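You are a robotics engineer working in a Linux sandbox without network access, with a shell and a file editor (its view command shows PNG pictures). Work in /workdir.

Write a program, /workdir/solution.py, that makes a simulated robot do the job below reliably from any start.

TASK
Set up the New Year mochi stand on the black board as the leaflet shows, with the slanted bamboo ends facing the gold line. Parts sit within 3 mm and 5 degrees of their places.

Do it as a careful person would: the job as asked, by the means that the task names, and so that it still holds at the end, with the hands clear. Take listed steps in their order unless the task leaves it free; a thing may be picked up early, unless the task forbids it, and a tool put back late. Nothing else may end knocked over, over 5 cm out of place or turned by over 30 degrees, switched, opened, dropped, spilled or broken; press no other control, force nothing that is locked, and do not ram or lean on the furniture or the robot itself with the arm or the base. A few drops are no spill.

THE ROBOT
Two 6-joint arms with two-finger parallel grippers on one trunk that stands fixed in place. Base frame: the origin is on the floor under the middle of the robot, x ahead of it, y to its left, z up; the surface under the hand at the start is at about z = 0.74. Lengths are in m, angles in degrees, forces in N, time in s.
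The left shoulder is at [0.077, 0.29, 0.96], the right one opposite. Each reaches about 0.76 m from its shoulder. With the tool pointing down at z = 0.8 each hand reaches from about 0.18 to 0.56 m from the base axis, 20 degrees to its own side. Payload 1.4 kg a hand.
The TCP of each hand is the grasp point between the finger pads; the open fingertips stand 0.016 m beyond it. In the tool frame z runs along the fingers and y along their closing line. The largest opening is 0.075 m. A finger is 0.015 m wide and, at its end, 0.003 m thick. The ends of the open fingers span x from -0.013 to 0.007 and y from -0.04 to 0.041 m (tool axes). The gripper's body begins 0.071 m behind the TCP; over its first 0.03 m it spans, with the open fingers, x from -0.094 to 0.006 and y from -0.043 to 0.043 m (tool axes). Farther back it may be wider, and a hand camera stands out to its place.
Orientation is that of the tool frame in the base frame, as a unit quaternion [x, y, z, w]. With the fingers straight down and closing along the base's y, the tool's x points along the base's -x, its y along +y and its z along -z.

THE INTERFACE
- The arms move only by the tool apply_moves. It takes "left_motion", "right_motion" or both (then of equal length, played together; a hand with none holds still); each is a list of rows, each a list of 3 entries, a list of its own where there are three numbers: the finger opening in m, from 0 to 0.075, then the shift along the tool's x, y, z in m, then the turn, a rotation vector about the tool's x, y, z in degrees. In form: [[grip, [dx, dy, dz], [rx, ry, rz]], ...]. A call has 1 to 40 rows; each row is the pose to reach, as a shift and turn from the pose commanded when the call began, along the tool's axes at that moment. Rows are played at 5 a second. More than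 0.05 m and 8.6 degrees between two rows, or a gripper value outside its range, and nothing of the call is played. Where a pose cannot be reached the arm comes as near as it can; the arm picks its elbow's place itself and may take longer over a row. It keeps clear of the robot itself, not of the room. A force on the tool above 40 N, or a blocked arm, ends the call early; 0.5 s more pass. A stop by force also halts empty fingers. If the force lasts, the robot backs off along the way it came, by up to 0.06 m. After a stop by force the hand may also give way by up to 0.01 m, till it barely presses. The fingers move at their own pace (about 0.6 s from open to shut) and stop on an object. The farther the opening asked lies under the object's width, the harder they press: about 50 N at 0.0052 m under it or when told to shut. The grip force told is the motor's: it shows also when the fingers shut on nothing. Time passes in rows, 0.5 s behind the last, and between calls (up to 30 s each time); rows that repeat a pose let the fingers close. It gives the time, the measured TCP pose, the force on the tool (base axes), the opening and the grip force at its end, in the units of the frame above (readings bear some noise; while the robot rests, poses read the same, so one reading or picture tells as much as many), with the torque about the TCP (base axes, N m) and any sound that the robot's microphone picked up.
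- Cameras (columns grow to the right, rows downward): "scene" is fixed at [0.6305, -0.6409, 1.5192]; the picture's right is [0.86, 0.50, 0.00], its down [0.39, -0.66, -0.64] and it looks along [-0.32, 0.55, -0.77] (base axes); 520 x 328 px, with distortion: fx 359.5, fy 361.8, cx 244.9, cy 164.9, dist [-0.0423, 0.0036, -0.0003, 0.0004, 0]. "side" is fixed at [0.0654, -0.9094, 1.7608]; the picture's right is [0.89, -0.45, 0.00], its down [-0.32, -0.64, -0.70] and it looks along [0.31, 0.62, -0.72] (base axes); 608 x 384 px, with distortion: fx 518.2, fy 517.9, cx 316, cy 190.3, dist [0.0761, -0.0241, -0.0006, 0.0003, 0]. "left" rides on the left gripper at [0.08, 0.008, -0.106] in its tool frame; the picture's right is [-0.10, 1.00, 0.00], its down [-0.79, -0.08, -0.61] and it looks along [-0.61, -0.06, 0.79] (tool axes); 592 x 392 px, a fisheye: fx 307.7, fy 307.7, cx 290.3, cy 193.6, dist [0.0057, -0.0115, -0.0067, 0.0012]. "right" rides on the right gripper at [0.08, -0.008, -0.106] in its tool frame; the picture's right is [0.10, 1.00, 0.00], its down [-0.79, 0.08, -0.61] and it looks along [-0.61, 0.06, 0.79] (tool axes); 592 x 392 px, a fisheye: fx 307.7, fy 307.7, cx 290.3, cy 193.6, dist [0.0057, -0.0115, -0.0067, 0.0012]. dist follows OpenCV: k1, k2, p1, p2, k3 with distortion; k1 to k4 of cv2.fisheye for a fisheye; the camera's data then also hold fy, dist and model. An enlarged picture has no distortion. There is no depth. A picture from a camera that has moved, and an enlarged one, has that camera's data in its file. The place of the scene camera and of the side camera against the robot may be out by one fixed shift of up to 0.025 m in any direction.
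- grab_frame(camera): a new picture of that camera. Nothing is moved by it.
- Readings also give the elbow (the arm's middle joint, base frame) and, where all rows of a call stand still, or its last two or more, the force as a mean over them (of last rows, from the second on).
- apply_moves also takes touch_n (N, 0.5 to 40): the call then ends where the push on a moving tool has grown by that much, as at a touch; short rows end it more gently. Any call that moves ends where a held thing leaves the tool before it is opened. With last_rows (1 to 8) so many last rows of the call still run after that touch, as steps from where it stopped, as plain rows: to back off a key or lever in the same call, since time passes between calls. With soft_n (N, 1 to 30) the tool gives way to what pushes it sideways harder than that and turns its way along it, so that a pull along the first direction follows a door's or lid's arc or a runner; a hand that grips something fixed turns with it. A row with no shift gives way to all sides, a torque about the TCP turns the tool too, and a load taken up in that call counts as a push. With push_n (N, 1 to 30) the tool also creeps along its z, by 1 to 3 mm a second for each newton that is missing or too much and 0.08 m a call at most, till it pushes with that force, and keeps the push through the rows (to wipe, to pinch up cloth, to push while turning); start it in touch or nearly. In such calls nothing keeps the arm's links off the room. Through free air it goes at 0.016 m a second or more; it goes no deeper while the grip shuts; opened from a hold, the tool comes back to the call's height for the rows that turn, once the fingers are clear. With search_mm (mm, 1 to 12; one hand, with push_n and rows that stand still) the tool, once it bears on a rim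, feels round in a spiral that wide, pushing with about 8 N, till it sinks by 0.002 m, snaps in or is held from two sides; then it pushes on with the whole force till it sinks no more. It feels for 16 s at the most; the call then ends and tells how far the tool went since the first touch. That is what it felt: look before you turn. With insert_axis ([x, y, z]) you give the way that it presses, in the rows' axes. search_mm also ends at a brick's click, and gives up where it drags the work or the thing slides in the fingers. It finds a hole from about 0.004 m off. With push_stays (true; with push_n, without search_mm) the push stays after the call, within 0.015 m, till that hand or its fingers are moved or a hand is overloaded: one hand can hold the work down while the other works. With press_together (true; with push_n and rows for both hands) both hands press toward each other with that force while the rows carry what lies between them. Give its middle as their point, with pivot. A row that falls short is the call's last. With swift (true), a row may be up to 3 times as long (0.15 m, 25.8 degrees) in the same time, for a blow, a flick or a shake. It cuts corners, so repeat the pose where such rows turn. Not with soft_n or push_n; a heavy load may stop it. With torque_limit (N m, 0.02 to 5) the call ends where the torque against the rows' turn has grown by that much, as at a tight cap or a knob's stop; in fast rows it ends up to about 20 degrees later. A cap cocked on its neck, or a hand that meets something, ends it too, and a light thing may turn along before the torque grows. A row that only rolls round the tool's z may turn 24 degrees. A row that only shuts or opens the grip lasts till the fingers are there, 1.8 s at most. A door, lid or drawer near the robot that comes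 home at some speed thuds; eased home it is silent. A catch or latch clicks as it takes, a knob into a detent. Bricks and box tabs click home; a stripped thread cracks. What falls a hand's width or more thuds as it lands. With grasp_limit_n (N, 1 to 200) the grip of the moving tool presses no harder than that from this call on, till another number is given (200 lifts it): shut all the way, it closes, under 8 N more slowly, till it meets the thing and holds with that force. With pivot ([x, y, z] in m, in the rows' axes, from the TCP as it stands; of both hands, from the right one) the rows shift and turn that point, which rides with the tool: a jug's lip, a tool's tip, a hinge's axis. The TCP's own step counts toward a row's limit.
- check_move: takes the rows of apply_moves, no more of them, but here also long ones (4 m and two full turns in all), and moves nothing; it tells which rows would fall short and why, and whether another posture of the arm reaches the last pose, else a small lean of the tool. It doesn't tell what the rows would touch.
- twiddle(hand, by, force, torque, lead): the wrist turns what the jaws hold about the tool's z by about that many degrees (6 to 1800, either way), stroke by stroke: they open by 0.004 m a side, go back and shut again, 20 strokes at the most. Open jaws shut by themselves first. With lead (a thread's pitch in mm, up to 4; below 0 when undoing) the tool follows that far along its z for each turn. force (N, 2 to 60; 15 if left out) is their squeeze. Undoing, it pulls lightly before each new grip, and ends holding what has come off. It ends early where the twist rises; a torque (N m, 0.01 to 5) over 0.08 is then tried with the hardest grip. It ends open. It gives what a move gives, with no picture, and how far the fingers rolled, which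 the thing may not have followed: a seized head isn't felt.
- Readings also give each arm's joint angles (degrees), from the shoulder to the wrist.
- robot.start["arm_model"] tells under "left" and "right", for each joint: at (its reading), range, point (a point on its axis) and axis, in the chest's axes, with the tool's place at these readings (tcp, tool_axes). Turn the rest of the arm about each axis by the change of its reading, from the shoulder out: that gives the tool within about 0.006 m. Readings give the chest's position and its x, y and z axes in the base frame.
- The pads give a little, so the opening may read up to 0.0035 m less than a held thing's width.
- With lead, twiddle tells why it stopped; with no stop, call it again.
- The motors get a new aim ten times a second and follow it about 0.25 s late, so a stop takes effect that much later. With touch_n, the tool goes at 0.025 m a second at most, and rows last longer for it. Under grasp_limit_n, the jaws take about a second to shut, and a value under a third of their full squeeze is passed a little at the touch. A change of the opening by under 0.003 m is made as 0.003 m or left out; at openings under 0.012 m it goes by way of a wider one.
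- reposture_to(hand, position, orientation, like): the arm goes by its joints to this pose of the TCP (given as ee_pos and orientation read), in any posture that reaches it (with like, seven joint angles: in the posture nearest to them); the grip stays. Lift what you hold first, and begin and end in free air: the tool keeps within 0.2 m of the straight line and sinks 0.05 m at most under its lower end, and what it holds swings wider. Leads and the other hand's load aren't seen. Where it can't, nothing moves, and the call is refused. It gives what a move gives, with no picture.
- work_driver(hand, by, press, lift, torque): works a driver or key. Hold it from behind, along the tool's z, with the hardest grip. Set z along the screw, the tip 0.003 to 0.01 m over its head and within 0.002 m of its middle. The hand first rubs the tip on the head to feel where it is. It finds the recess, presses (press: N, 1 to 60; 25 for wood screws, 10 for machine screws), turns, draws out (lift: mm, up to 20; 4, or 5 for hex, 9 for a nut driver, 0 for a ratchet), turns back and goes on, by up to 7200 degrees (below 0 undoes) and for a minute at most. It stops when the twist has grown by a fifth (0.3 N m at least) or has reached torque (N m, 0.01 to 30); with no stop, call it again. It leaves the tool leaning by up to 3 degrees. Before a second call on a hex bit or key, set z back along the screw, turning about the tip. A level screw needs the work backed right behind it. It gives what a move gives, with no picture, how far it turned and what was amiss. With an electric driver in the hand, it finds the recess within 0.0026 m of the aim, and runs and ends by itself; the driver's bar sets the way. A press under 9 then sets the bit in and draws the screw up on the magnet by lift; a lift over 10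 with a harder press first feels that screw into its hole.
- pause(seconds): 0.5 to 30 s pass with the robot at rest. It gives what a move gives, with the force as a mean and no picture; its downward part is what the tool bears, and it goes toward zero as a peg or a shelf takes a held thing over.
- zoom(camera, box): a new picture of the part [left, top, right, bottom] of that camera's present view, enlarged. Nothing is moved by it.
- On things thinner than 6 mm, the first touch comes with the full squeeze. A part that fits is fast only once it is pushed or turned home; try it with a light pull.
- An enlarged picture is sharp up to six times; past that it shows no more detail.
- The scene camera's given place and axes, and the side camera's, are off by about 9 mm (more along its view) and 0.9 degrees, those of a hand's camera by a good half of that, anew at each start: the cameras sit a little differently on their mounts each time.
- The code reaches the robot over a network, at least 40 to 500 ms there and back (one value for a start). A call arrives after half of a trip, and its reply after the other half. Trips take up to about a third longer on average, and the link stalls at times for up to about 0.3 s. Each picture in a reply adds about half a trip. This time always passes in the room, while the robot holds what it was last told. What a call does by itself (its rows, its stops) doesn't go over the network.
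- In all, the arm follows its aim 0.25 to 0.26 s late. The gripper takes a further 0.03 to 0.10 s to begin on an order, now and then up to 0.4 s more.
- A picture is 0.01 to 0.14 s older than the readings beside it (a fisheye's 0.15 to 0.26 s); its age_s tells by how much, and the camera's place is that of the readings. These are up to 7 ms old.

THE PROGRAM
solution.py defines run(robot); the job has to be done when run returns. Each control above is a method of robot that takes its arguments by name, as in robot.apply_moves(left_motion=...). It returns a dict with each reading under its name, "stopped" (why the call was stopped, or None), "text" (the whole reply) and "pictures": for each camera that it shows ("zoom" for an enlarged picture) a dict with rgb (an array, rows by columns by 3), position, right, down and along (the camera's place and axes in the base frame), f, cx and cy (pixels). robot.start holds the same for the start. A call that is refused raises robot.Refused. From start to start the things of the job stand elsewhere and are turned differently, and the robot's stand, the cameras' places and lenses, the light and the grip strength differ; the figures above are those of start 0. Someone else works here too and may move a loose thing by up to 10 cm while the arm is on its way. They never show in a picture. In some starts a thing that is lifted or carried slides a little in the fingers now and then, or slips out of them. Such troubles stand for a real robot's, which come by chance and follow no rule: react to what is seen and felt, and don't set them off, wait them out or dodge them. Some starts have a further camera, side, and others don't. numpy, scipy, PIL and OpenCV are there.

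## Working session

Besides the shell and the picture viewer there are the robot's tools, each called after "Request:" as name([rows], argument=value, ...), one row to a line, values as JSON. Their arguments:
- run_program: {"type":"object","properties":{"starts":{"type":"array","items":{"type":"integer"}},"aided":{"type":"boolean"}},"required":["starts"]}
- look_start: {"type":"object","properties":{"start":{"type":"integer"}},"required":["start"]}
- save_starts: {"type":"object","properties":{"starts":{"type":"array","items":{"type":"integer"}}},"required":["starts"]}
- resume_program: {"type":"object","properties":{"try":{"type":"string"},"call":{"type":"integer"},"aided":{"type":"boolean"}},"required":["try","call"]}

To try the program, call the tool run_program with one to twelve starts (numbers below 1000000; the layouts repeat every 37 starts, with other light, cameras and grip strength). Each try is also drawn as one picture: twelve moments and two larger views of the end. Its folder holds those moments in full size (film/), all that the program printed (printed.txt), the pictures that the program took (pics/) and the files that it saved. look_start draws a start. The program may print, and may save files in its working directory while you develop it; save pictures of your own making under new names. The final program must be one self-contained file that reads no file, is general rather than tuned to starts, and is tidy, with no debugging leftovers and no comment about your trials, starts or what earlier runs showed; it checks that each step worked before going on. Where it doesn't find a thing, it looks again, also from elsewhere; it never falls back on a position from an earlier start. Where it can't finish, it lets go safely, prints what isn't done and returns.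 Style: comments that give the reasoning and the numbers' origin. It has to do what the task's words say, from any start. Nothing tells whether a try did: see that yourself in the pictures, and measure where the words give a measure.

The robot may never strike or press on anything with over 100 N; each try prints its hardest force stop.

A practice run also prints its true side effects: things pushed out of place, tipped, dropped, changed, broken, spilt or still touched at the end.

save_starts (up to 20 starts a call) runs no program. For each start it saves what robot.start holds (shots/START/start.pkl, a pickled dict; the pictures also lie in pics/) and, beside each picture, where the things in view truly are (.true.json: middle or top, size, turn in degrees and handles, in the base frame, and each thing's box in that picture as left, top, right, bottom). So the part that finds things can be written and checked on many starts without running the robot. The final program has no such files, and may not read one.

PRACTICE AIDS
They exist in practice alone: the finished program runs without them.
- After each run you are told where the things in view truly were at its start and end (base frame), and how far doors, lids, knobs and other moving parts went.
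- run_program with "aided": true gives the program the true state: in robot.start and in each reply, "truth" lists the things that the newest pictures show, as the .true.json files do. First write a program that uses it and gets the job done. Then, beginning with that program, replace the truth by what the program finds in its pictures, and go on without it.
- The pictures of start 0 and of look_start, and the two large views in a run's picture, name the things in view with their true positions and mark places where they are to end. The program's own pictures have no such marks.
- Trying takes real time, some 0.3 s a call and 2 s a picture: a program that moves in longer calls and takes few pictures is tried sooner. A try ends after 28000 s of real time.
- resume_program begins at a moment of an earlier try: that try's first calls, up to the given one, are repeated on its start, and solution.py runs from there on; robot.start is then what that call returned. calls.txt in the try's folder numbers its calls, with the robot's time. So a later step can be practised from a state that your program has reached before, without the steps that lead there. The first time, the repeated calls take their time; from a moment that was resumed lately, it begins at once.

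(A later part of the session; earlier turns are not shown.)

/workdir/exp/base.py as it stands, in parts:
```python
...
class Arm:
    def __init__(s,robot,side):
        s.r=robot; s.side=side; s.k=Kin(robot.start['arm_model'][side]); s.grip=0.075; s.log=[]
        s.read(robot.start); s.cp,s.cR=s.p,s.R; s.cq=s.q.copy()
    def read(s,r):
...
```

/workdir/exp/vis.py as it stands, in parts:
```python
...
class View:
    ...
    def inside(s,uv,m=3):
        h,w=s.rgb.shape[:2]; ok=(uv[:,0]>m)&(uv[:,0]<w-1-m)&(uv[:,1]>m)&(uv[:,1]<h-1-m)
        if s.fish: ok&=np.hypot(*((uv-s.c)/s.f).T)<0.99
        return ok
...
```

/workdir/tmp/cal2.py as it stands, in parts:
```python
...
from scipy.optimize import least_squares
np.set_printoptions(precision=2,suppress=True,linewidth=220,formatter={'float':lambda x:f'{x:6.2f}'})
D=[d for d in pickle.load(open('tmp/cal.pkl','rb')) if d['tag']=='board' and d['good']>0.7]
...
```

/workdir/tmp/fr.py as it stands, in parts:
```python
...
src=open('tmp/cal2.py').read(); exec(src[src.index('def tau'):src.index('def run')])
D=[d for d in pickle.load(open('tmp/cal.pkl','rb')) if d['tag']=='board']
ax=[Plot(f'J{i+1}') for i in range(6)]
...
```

View /workdir/tmp/a.png

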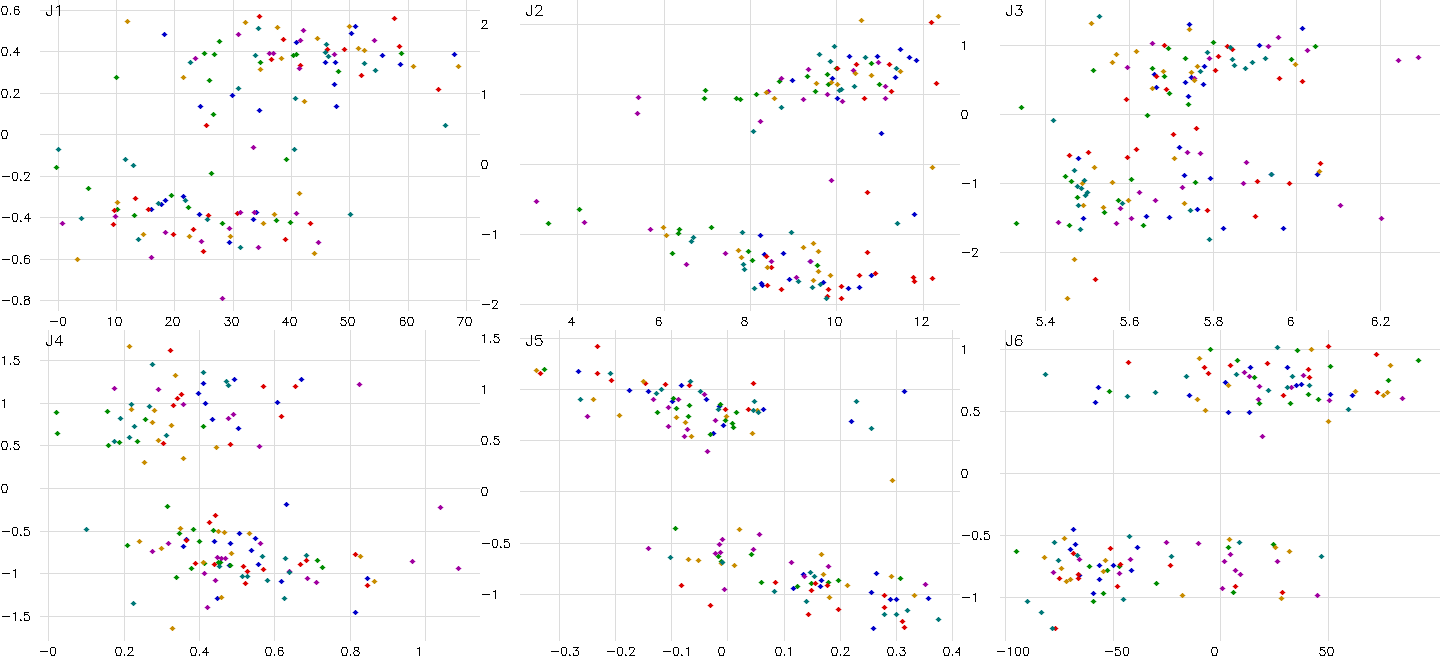

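```bash
cd /workdir; cat > src/10_geometry.py <<'EOF'
import cv2
import numpy as np
from scipy.spatial import ConvexHull
from scipy.spatial.transform import Rotation

MM = 0.001
DEG = np.pi / 180
TABLE_Z = 0.74
UP = np.array([0.0, 0.0, 1.0])


class Trouble(Exception):
    """A step did not work; the text says what was seen or felt."""


# ---------------------------------------------------------------- poses and solids

def unit(v):
    return v / np.maximum(np.linalg.norm(v, axis=-1, keepdims=True), 1e-12)


def wrap(angle, period=2 * np.pi):
    return (angle + period / 2) % period - period / 2


def rotm(v):
    return Rotation.from_rotvec(v).as_matrix()


def rotv(R):
    return Rotation.from_matrix(R).as_rotvec()


def turn(axis, angle):
    """Rotation about base axis 0, 1 or 2; the angle may be an array."""
    angle = np.asarray(angle, float)
    R = np.zeros(angle.shape + (3, 3))
    i, j = (axis + 1) % 3, (axis + 2) % 3
    R[..., axis, axis] = 1
    R[..., i, i] = R[..., j, j] = np.cos(angle)
    R[..., j, i] = np.sin(angle)
    R[..., i, j] = -R[..., j, i]
    return R


def pose(R=np.eye(3), p=(0, 0, 0)):
    p = np.asarray(p, float)
    T = np.zeros(np.broadcast_shapes(R.shape[:-2], p.shape[:-1]) + (4, 4))
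    T[..., :3, :3], T[..., :3, 3], T[..., 3, 3] = R, p, 1
    return T


def standing(x, y, z, yaw=0.0):
    return pose(turn(2, yaw), (x, y, z))


def yaw_of(T):
    return np.arctan2(T[..., 1, 0] - T[..., 0, 1], T[..., 0, 0] + T[..., 1, 1])


def lean_of(T):
    return np.arccos(np.clip(T[..., 2, 2], -1, 1))


def inv(T):
    return np.linalg.inv(T)


def apply(T, P):
    return P @ np.swapaxes(T[..., :3, :3], -1, -2) + (T[:3, 3] if T.ndim == 2 else T[..., None, :3, 3])


def shifted(T, d):
    return pose(T[..., :3, :3], T[..., :3, 3] + d)


def nudged(T, d):
    """T moved by d[:3] and turned about its own origin by d[3:], both in the outer frame's axes."""
    return pose(rotm(d[..., 3:]) @ T[..., :3, :3], T[..., :3, 3] + d[..., :3])


def offset(A, B):
    """The nudge that takes pose B to pose A."""
    R = A[..., :3, :3] @ np.swapaxes(B[..., :3, :3], -1, -2)
    v = rotv(R.reshape(-1, 3, 3)).reshape(R.shape[:-1])
    return np.concatenate([A[..., :3, 3] - B[..., :3, 3], v], -1)


class Solid:
    """A convex body, kept as its bounding planes, for lines of sight and for clearance."""

    def __init__(self, points):
        hull = ConvexHull(np.asarray(points, float))
        self.points, self.faces = hull.points, hull.simplices
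        self.planes = hull.equations[np.unique(hull.equations.round(5), axis=0, return_index=True)[1]]
        self.low, self.high = self.points.min(0), self.points.max(0)

    def distance(self, P):
        """A lower bound of the distance to the body, negative inside."""
        beyond = np.linalg.norm(np.maximum(np.maximum(self.low - P, P - self.high), 0), axis=-1)
        planes = (P @ self.planes[:, :3].T + self.planes[:, 3]).max(-1)
        return np.where(beyond > 0, np.maximum(planes, beyond), planes)

    def hides(self, eye, P, grow):
        """Which sight lines from eye to P pass through the body, grown by that much."""
        a = self.planes[:, :3] @ eye + self.planes[:, 3] - grow
        b = (P - eye) @ self.planes[:, :3].T
        t = -a / np.where(np.abs(b) < 1e-12, 1e-12, b)
        return np.where(b <= -1e-12, t, 0).max(1, initial=0) < np.where(b > -1e-12, t, 1).min(1, initial=1)

    def surface(self, step):
        """Points spread over the surface, about one step apart."""
        found = []
        for a, b, c in self.points[self.faces]:
            n = int(np.ceil(max(np.linalg.norm(a - b), np.linalg.norm(b - c), np.linalg.norm(a - c)) / step * 1.5))
            i, j = np.triu_indices(n + 1)
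            found.append((np.outer(i, a) + np.outer(j - i, b) + np.outer(n - j, c)) / n)
        found = np.vstack(found)
        keep = np.unique(np.floor(found / step), axis=0, return_index=True)[1]
        return np.vstack([self.points[np.unique(self.faces)], found[keep]])


def cuboid(x, y, z):
    """A box from its three spans in mm."""
    return Solid(MM * np.array([(a, b, c) for a in x for b in y for c in z]))


def lathe(profile, centre=(0, 0), sides=12):
    """A round body about an upright axis, from (radius, height) pairs in mm."""
    angles = np.arange(sides) * 2 * np.pi / sides
    return Solid(MM * np.array([(centre[0] + r * np.cos(a), centre[1] + r * np.sin(a), z)
                                for r, z in profile for a in angles]))

EOF
cat > src/20_kinematics.py <<'EOF'

# ---------------------------------------------------------------- the arm's kinematics and its errors

# Link lengths, worked out from robot.start["arm_model"].
SHOULDER_OUT, UPPER_ARM, FOREARM, WRIST_DROP = 0.020, 0.264, np.array([0.245, 0, 0.060]), 0.074
WRIST_TO_TCP = np.array([0.044, 0, 0.1663])
JOINTS = [0, 1, 3, 4, 5, 6]  # the third of the seven readings is a dummy
FINGERS_DOWN = np.diag([-1.0, 1.0, -1.0])


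class Kinematics:
    """Closed-form kinematics of one arm; every method takes stacks of joint vectors or poses."""

    def __init__(self, start, side):
        model = start["arm_model"][side]
        self.sign = 1 if side == "right" else -1
        self.base = np.array([*model["point"][0][:2], model["point"][1][2] + start["chest position"][2]])
        self.low, self.high = np.array(model["range"])[JOINTS].T * DEG

    def links(self, q):
        """The tool's pose, a point on each joint's axis, and the axes."""
        q1, q2, q3, q4, q5, q6 = np.moveaxis(q, -1, 0)
        plane = turn(2, self.sign * q1)
        pitched = plane @ turn(1, q2 + q3 + q4 - np.pi)
        shoulder = self.base + SHOULDER_OUT * plane[..., 0]
        elbow = shoulder + UPPER_ARM * (plane @ turn(1, q2))[..., 2]
        wrist = elbow + plane @ turn(1, q2 + q3 - np.pi / 2) @ FOREARM
        hand = wrist - WRIST_DROP * pitched[..., 2]
        R = pitched @ turn(0, self.sign * (np.pi / 2 - q5)) @ turn(2, -self.sign * q6) @ FINGERS_DOWN
        points = np.stack([shoulder * 0 + self.base, shoulder, elbow, wrist, hand, hand], -2)
        axes = np.stack([self.sign * plane[..., 2], plane[..., 1], plane[..., 1], plane[..., 1],
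                         -self.sign * pitched[..., 0], self.sign * R[..., 2]], -2)
        return pose(R, hand + R @ WRIST_TO_TCP), points, axes

    def forward(self, q):
        return self.links(q)[0]

    def jacobian(self, q, point):
        _, points, axes = self.links(q)
        return np.vstack([np.cross(axes, point - points).T, axes.T])

    def inverse(self, T):
        """Joint angles, elbow up; beyond reach the arm comes out straight, outside its range."""
        R = T[..., :3, :3]
        hand = T[..., :3, 3] - R @ WRIST_TO_TCP - self.base
        swing = np.arctan2(hand[..., 1], hand[..., 0])
        L = turn(2, -swing) @ R @ FINGERS_DOWN
        pitch = np.arctan2(L[..., 0, 2], L[..., 2, 2])
        side = -np.arcsin(np.clip(L[..., 1, 2], -1, 1))
        roll = np.arctan2(L[..., 1, 0], L[..., 1, 1])
        out = np.hypot(hand[..., 0], hand[..., 1]) - SHOULDER_OUT + WRIST_DROP * np.sin(pitch)
        high = hand[..., 2] + WRIST_DROP * np.cos(pitch)
        fore = np.linalg.norm(FOREARM)
        bend = np.arccos(np.clip((out ** 2 + high ** 2 - UPPER_ARM ** 2 - fore ** 2) / (2 * UPPER_ARM * fore), -1, 1))
        q2 = np.arctan2(out, high) - np.arctan2(fore * np.sin(bend), UPPER_ARM + fore * np.cos(bend))
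        q3 = bend + np.arctan2(FOREARM[2], FOREARM[0])
        q3 = np.where(bend > 0, q3, -1.0)
        return np.stack([self.sign * swing, q2, q3, pitch + np.pi - q2 - q3,
                         np.pi / 2 - self.sign * side, -self.sign * roll], -1)

    def room(self, q):
        """Least angle left to a joint's end, or to the straight elbow (14 degrees), where the arm is singular."""
        return np.minimum(np.minimum(q - self.low, self.high - q).min(-1), q[..., 2] - 20 * DEG)

    def weight_torque(self, q):
        """Torque of gravity at each joint, from rough link masses in kg; only its trend matters."""
        T, points, axes = self.links(q)
        middles = [(points[..., i, :] + points[..., i + 1, :]) / 2 for i in (1, 2, 3)]
        masses = zip((1.5, 1.0, 0.45, 0.4, 0.8), middles + [points[..., 5, :], T[..., :3, :] @ [-0.038, 0, -0.1, 1]])
        torque = np.zeros(np.shape(q))
        for n, (mass, centre) in enumerate(masses, 2):
            arms = centre[..., None, :] - points[..., :n, :]
            torque[..., :n] += (np.cross(arms, -9.81 * mass * UP) * axes[..., :n, :]).sum(-1)
        return torque

EOF
cat > tmp/cal3.py <<'EOF'
import pickle,sys
for f in('10_geometry','20_kinematics'): exec(open(f'src/{f}.py').read())
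np.set_printoptions(precision=2,suppress=True,linewidth=220,formatter={'float':lambda x:f'{x:6.2f}'})
D=[d for d in pickle.load(open('tmp/cal.pkl','rb')) if d['tag']=='board' and d['good']>0.7]
KP=np.array([80,80,80,10,10,10.])
def run(mode,verbose=False):
  tot=[];X=[]
  for st in(0,2,3):
    for side in('left','right'):
        G=[d for d in D if d['st']==st and d['side']==side]; k=Kinematics({'arm_model':G[0]['am'],'chest position':[0,0,.96]},side)
        Q=np.array([d['q'] for d in G]); E=np.array([d['cq'] for d in G])-Q; Tr=np.array([pose(d['R'],d['p']) for d in G]); C0=np.array([d['cam0'] for d in G])
        if verbose and st==0: print('fk',np.abs(offset(k.forward(Q),Tr)).max(0)*1000,'ik',np.abs(k.inverse(k.forward(Q))-Q).max())
        M=inv(Tr)@C0; M0=pose(Rotation.from_matrix(M[:,:3,:3]).mean().as_matrix(),[.08,-.008*k.sign,-.106])
        if verbose and st==0: print(repr(M0.round(4).tolist()))
        TA=k.weight_torque(Q); Ls=np.array([np.linalg.cholesky(np.linalg.inv(np.linalg.inv(d['H'])*0.4**2+np.diag([1e-4]*3+[4e-4]*3)**2)).T for d in G])
        Tm=np.array([d['T'] for d in G]); B=G[0]['B']
        sig=np.r_[np.array([.4,.5,.8,2,2,2])*DEG,[.005]*3,[.01]*3,np.array([.1,.1,.1,.3,.3,.3])*DEG,np.array([.2]*6)*DEG,[.002]*3,[.02,.02,1e-9]]
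        def errs(x):
            x=x[:,None]
            if mode=='e': dq=x[...,12:18]*TA+x[...,18:24]*np.tanh(E/0.004)
            else: t=-TA*np.array([1,1,1,mode[1],mode[1],1])+KP*E; dq=x[...,12:18]*t+x[...,18:24]*np.tanh(t/(mode[0]*np.array([8,8,8,1,1,1])))
            C=k.forward(Q+x[...,:6]+dq)@nudged(M0,x[:,0,6:12])[:,None]
            C=(pose(rotm(x[:,0,27:30]),k.base)@pose(p=-k.base))[:,None]@C
            return offset(C0@inv(C)@shifted(B,x[...,24:27]),Tm)
        y=np.zeros(len(sig))
        for it in range(4):
            Y=np.vstack([y,y+1e-3*np.eye(len(y))]); R=np.c_[np.einsum('nij,knj->kni',Ls,errs(Y*sig)).reshape(len(Y),-1),Y]
            y=y-np.linalg.lstsq((R[1:]-R[0]).T*1e3,R[0],rcond=None)[0]
        x=y*sig; tot.append((R[0]**2).sum()/len(G)); X.append(x)
        if verbose: print(st,side[0],'off',x[:6]/DEG,'mount',x[6:9]*1000,x[9:12]/DEG,'\n    el',x[12:18]/DEG,'bl',x[18:24]/DEG,'B',x[24:27]*1000,x[27:29]/DEG, errs(x[None])[0].std(0)*[1e3,1e3,1e3,57,57,57])
  print(mode,np.array(tot),np.mean(tot))
  return X
run('e')
for m in((.01,1),(.03,1),(.03,0),(.03,.5),(.03,1.5),(.06,1)): run(m)
X=run((.03,1),True); pickle.dump(X,open('tmp/X.pkl','wb'))
EOF
time python3 tmp/cal3.py
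```

```text
e [ 16.99  13.10  13.92  16.72  11.91  19.29] 15.321360430781539
(0.01, 1) [ 11.72  10.87  11.75  10.85  11.62  13.98] 11.797648522312743
(0.03, 1) [ 11.38  10.66  11.75  13.80  11.37  16.46] 12.568371463367258
(0.03, 0) [ 14.57  14.45  11.11  15.85  13.54  18.15] 14.609664000728344
(0.03, 0.5) [ 14.49  11.49  11.99  14.46  11.10  17.58] 13.516068664084832
(0.03, 1.5) [ 11.41  11.55  11.93  14.40  11.05  19.91] 13.375724257237676
(0.06, 1) [ 12.45  12.86  12.10  15.68  11.81  18.58] 13.913759531621729
fk [  0.13   0.12   0.11   1.14   1.22   1.36] ik 1.5543122344752192e-15
[[-0.0976, -0.7867, -0.6095, 0.08], [0.9952, -0.0774, -0.0594, 0.008], [-0.0005, -0.6124, 0.7905, -0.106], [0.0, 0.0, 0.0, 1.0]]
0 l off [  0.21   0.20   0.02  -1.90   0.76   2.00] mount [  4.43   2.97  -3.78] [ -0.38  -0.34  -0.24] 
    el [  0.03  -0.04  -0.02  -0.13  -0.08   0.05] bl [ -0.18  -0.03  -0.00   0.03  -0.09  -0.07] B [  7.29  -0.54   0.16] [  0.11  -0.87] [  0.21   0.31   0.25   0.07   0.07   0.05]
fk [  0.11   0.11   0.18   0.98   1.43   1.34] ik 1.1102230246251565e-15
[[0.0979, -0.7867, -0.6096, 0.08], [0.9952, 0.0776, 0.0597, -0.008], [0.0004, -0.6125, 0.7905, -0.106], [0.0, 0.0, 0.0, 1.0]]
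0 r off [ -0.39   0.11  -0.16  -0.34  -1.47   0.12] mount [  0.01   0.92  -5.35] [  0.10  -0.20  -0.02] 
    el [  0.15  -0.03  -0.02  -0.30  -0.27  -0.13] bl [ -0.26  -0.02   0.01  -0.03  -0.09  -0.05] B [  2.37   2.03   1.13] [ -0.29  -0.77] [  0.19   0.28   0.30   0.14   0.08   0.07]
2 l off [  0.01   0.48  -0.13   1.86  -0.78  -1.86] mount [  5.24  -0.23  -6.47] [  0.01  -0.27   0.17] 
    el [  0.06  -0.04  -0.01  -0.15  -0.29  -0.01] bl [ -0.20  -0.08   0.01   0.02  -0.04  -0.08] B [ -7.97  -0.54   3.39] [ -0.01  -1.19] [  0.20   0.27   0.19   0.08   0.07   0.06]
2 r off [  0.56   0.59  -0.03  -1.58   1.13   3.01] mount [ -0.55  -2.64  -5.17] [ -0.29   0.36   0.32] 
    el [  0.03  -0.03  -0.01  -0.23  -0.39  -0.39] bl [ -0.20  -0.10   0.00  -0.00  -0.09  -0.05] B [  7.26   2.90   1.10] [  0.17  -1.18] [  0.24   0.28   0.18   0.08   0.08   0.08]
3 l off [  0.40   0.57   0.37  -1.22   1.55   1.84] mount [  0.60   4.43   0.01] [ -0.62  -0.08  -0.28] 
    el [ -0.02  -0.04  -0.02  -0.18  -0.37  -0.12] bl [ -0.18  -0.09  -0.02   0.01  -0.05  -0.07] B [  3.12   0.80   0.25] [ -0.14  -1.24] [  0.19   0.26   0.19   0.11   0.07   0.10]
3 r off [ -0.27   0.04   0.38   1.97  -0.79   0.74] mount [ -6.97   3.14   3.58] [  0.48   0.21  -0.02] 
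    el [  0.08  -0.05  -0.01  -0.16  -0.32  -0.18] bl [ -0.18  -0.01  -0.02  -0.06  -0.02   0.00] B [ -9.56   1.38   1.95] [ -0.10  -0.74] [  0.26   0.27   0.27   0.08   0.11   0.07]
(0.03, 1) [ 11.38  10.66  11.75  13.80  11.37  16.46] 12.568371463367258
real	0m0.591s
user	0m0.771s
sys	0m0.024s
```

```bash
cd /workdir; ls; ls src exp tmp runs; cat src/10_geometry.py; cat src/20_kinematics.py
```

```text
exp
mont.py
pics
plot.py
runs
shots
solution.py
src
start0
tmp
exp:
base.py
e1.py
e2.py
e3.py
vis.py

runs:
001_start0
003_start15
004_start0
005_start0
006_start0
006_start2
006_start3

src:
10_geometry.py
20_kinematics.py

tmp:
X.pkl
a.png
b.png
bfit.py
cal.pkl
cal1.py
cal2.py
cal3.py
fr.py
g.py
o1
o2
r.py
ws.py
import cv2
import numpy as np
from scipy.spatial import ConvexHull
from scipy.spatial.transform import Rotation

MM = 0.001
DEG = np.pi / 180
TABLE_Z = 0.74
UP = np.array([0.0, 0.0, 1.0])


class Trouble(Exception):
    """A step did not work; the text says what was seen or felt."""


# ---------------------------------------------------------------- poses and solids

def unit(v):
    return v / np.maximum(np.linalg.norm(v, axis=-1, keepdims=True), 1e-12)


def wrap(angle, period=2 * np.pi):
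    return (angle + period / 2) % period - period / 2


def rotm(v):
    return Rotation.from_rotvec(v).as_matrix()


def rotv(R):
    return Rotation.from_matrix(R).as_rotvec()


def turn(axis, angle):
    """Rotation about base axis 0, 1 or 2; the angle may be an array."""
    angle = np.asarray(angle, float)
    R = np.zeros(angle.shape + (3, 3))
    i, j = (axis + 1) % 3, (axis + 2) % 3
    R[..., axis, axis] = 1
    R[..., i, i] = R[..., j, j] = np.cos(angle)
    R[..., j, i] = np.sin(angle)
    R[..., i, j] = -R[..., j, i]
    return R


def pose(R=np.eye(3), p=(0, 0, 0)):
    p = np.asarray(p, float)
    T = np.zeros(np.broadcast_shapes(R.shape[:-2], p.shape[:-1]) + (4, 4))
    T[..., :3, :3], T[..., :3, 3], T[..., 3, 3] = R, p, 1
    return T


def standing(x, y, z, yaw=0.0):
    return pose(turn(2, yaw), (x, y, z))


def yaw_of(T):
    return np.arctan2(T[..., 1, 0] - T[..., 0, 1], T[..., 0, 0] + T[..., 1, 1])


def lean_of(T):
    return np.arccos(np.clip(T[..., 2, 2], -1, 1))


def inv(T):
    return np.linalg.inv(T)


def apply(T, P):
    return P @ np.swapaxes(T[..., :3, :3], -1, -2) + (T[:3, 3] if T.ndim == 2 else T[..., None, :3, 3])


def shifted(T, d):
    return pose(T[..., :3, :3], T[..., :3, 3] + d)


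def nudged(T, d):
    """T moved by d[:3] and turned about its own origin by d[3:], both in the outer frame's axes."""
    return pose(rotm(d[..., 3:]) @ T[..., :3, :3], T[..., :3, 3] + d[..., :3])


def offset(A, B):
    """The nudge that takes pose B to pose A."""
    R = A[..., :3, :3] @ np.swapaxes(B[..., :3, :3], -1, -2)
    v = rotv(R.reshape(-1, 3, 3)).reshape(R.shape[:-1])
    return np.concatenate([A[..., :3, 3] - B[..., :3, 3], v], -1)


class Solid:
    """A convex body, kept as its bounding planes, for lines of sight and for clearance."""

    def __init__(self, points):
        hull = ConvexHull(np.asarray(points, float))
        self.points, self.faces = hull.points, hull.simplices
        self.planes = hull.equations[np.unique(hull.equations.round(5), axis=0, return_index=True)[1]]
        self.low, self.high = self.points.min(0), self.points.max(0)

    def distance(self, P):
        """A lower bound of the distance to the body, negative inside."""
        beyond = np.linalg.norm(np.maximum(np.maximum(self.low - P, P - self.high), 0), axis=-1)
        planes = (P @ self.planes[:, :3].T + self.planes[:, 3]).max(-1)
        return np.where(beyond > 0, np.maximum(planes, beyond), planes)

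    def hides(self, eye, P, grow):
        """Which sight lines from eye to P pass through the body, grown by that much."""
        a = self.planes[:, :3] @ eye + self.planes[:, 3] - grow
        b = (P - eye) @ self.planes[:, :3].T
        t = -a / np.where(np.abs(b) < 1e-12, 1e-12, b)
        return np.where(b <= -1e-12, t, 0).max(1, initial=0) < np.where(b > -1e-12, t, 1).min(1, initial=1)

    def surface(self, step):
        """Points spread over the surface, about one step apart."""
        found = []
        for a, b, c in self.points[self.faces]:
            n = int(np.ceil(max(np.linalg.norm(a - b), np.linalg.norm(b - c), np.linalg.norm(a - c)) / step * 1.5))
            i, j = np.triu_indices(n + 1)
            found.append((np.outer(i, a) + np.outer(j - i, b) + np.outer(n - j, c)) / n)
        found = np.vstack(found)
        keep = np.unique(np.floor(found / step), axis=0, return_index=True)[1]
        return np.vstack([self.points[np.unique(self.faces)], found[keep]])


def cuboid(x, y, z):
    """A box from its three spans in mm."""
    return Solid(MM * np.array([(a, b, c) for a in x for b in y for c in z]))


def lathe(profile, centre=(0, 0), sides=12):
    """A round body about an upright axis, from (radius, height) pairs in mm."""
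    angles = np.arange(sides) * 2 * np.pi / sides
    return Solid(MM * np.array([(centre[0] + r * np.cos(a), centre[1] + r * np.sin(a), z)
                                for r, z in profile for a in angles]))


# ---------------------------------------------------------------- the arm's kinematics and its errors

# Link lengths, worked out from robot.start["arm_model"].
SHOULDER_OUT, UPPER_ARM, FOREARM, WRIST_DROP = 0.020, 0.264, np.array([0.245, 0, 0.060]), 0.074
WRIST_TO_TCP = np.array([0.044, 0, 0.1663])
JOINTS = [0, 1, 3, 4, 5, 6]  # the third of the seven readings is a dummy
FINGERS_DOWN = np.diag([-1.0, 1.0, -1.0])


class Kinematics:
    """Closed-form kinematics of one arm; every method takes stacks of joint vectors or poses."""

    def __init__(self, start, side):
        model = start["arm_model"][side]
        self.sign = 1 if side == "right" else -1
        self.base = np.array([*model["point"][0][:2], model["point"][1][2] + start["chest position"][2]])
        self.low, self.high = np.array(model["range"])[JOINTS].T * DEG

    def links(self, q):
        """The tool's pose, a point on each joint's axis, and the axes."""
        q1, q2, q3, q4, q5, q6 = np.moveaxis(q, -1, 0)
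        plane = turn(2, self.sign * q1)
        pitched = plane @ turn(1, q2 + q3 + q4 - np.pi)
        shoulder = self.base + SHOULDER_OUT * plane[..., 0]
        elbow = shoulder + UPPER_ARM * (plane @ turn(1, q2))[..., 2]
        wrist = elbow + plane @ turn(1, q2 + q3 - np.pi / 2) @ FOREARM
        hand = wrist - WRIST_DROP * pitched[..., 2]
        R = pitched @ turn(0, self.sign * (np.pi / 2 - q5)) @ turn(2, -self.sign * q6) @ FINGERS_DOWN
        points = np.stack([shoulder * 0 + self.base, shoulder, elbow, wrist, hand, hand], -2)
        axes = np.stack([self.sign * plane[..., 2], plane[..., 1], plane[..., 1], plane[..., 1],
                         -self.sign * pitched[..., 0], self.sign * R[..., 2]], -2)
        return pose(R, hand + R @ WRIST_TO_TCP), points, axes

    def forward(self, q):
        return self.links(q)[0]

    def jacobian(self, q, point):
        _, points, axes = self.links(q)
        return np.vstack([np.cross(axes, point - points).T, axes.T])

    def inverse(self, T):
        """Joint angles, elbow up; beyond reach the arm comes out straight, outside its range."""
        R = T[..., :3, :3]
        hand = T[..., :3, 3] - R @ WRIST_TO_TCP - self.base
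        swing = np.arctan2(hand[..., 1], hand[..., 0])
        L = turn(2, -swing) @ R @ FINGERS_DOWN
        pitch = np.arctan2(L[..., 0, 2], L[..., 2, 2])
        side = -np.arcsin(np.clip(L[..., 1, 2], -1, 1))
        roll = np.arctan2(L[..., 1, 0], L[..., 1, 1])
        out = np.hypot(hand[..., 0], hand[..., 1]) - SHOULDER_OUT + WRIST_DROP * np.sin(pitch)
        high = hand[..., 2] + WRIST_DROP * np.cos(pitch)
        fore = np.linalg.norm(FOREARM)
        bend = np.arccos(np.clip((out ** 2 + high ** 2 - UPPER_ARM ** 2 - fore ** 2) / (2 * UPPER_ARM * fore), -1, 1))
        q2 = np.arctan2(out, high) - np.arctan2(fore * np.sin(bend), UPPER_ARM + fore * np.cos(bend))
        q3 = bend + np.arctan2(FOREARM[2], FOREARM[0])
        q3 = np.where(bend > 0, q3, -1.0)
        return np.stack([self.sign * swing, q2, q3, pitch + np.pi - q2 - q3,
                         np.pi / 2 - self.sign * side, -self.sign * roll], -1)

    def room(self, q):
        """Least angle left to a joint's end, or to the straight elbow (14 degrees), where the arm is singular."""
        return np.minimum(np.minimum(q - self.low, self.high - q).min(-1), q[..., 2] - 20 * DEG)

    def weight_torque(self, q):
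        """Torque of gravity at each joint, from rough link masses in kg; only its trend matters."""
        T, points, axes = self.links(q)
        middles = [(points[..., i, :] + points[..., i + 1, :]) / 2 for i in (1, 2, 3)]
        masses = zip((1.5, 1.0, 0.45, 0.4, 0.8), middles + [points[..., 5, :], T[..., :3, :] @ [-0.038, 0, -0.1, 1]])
        torque = np.zeros(np.shape(q))
        for n, (mass, centre) in enumerate(masses, 2):
            arms = centre[..., None, :] - points[..., :n, :]
            torque[..., :n] += (np.cross(arms, -9.81 * mass * UP) * axes[..., :n, :]).sum(-1)
        return torque
```

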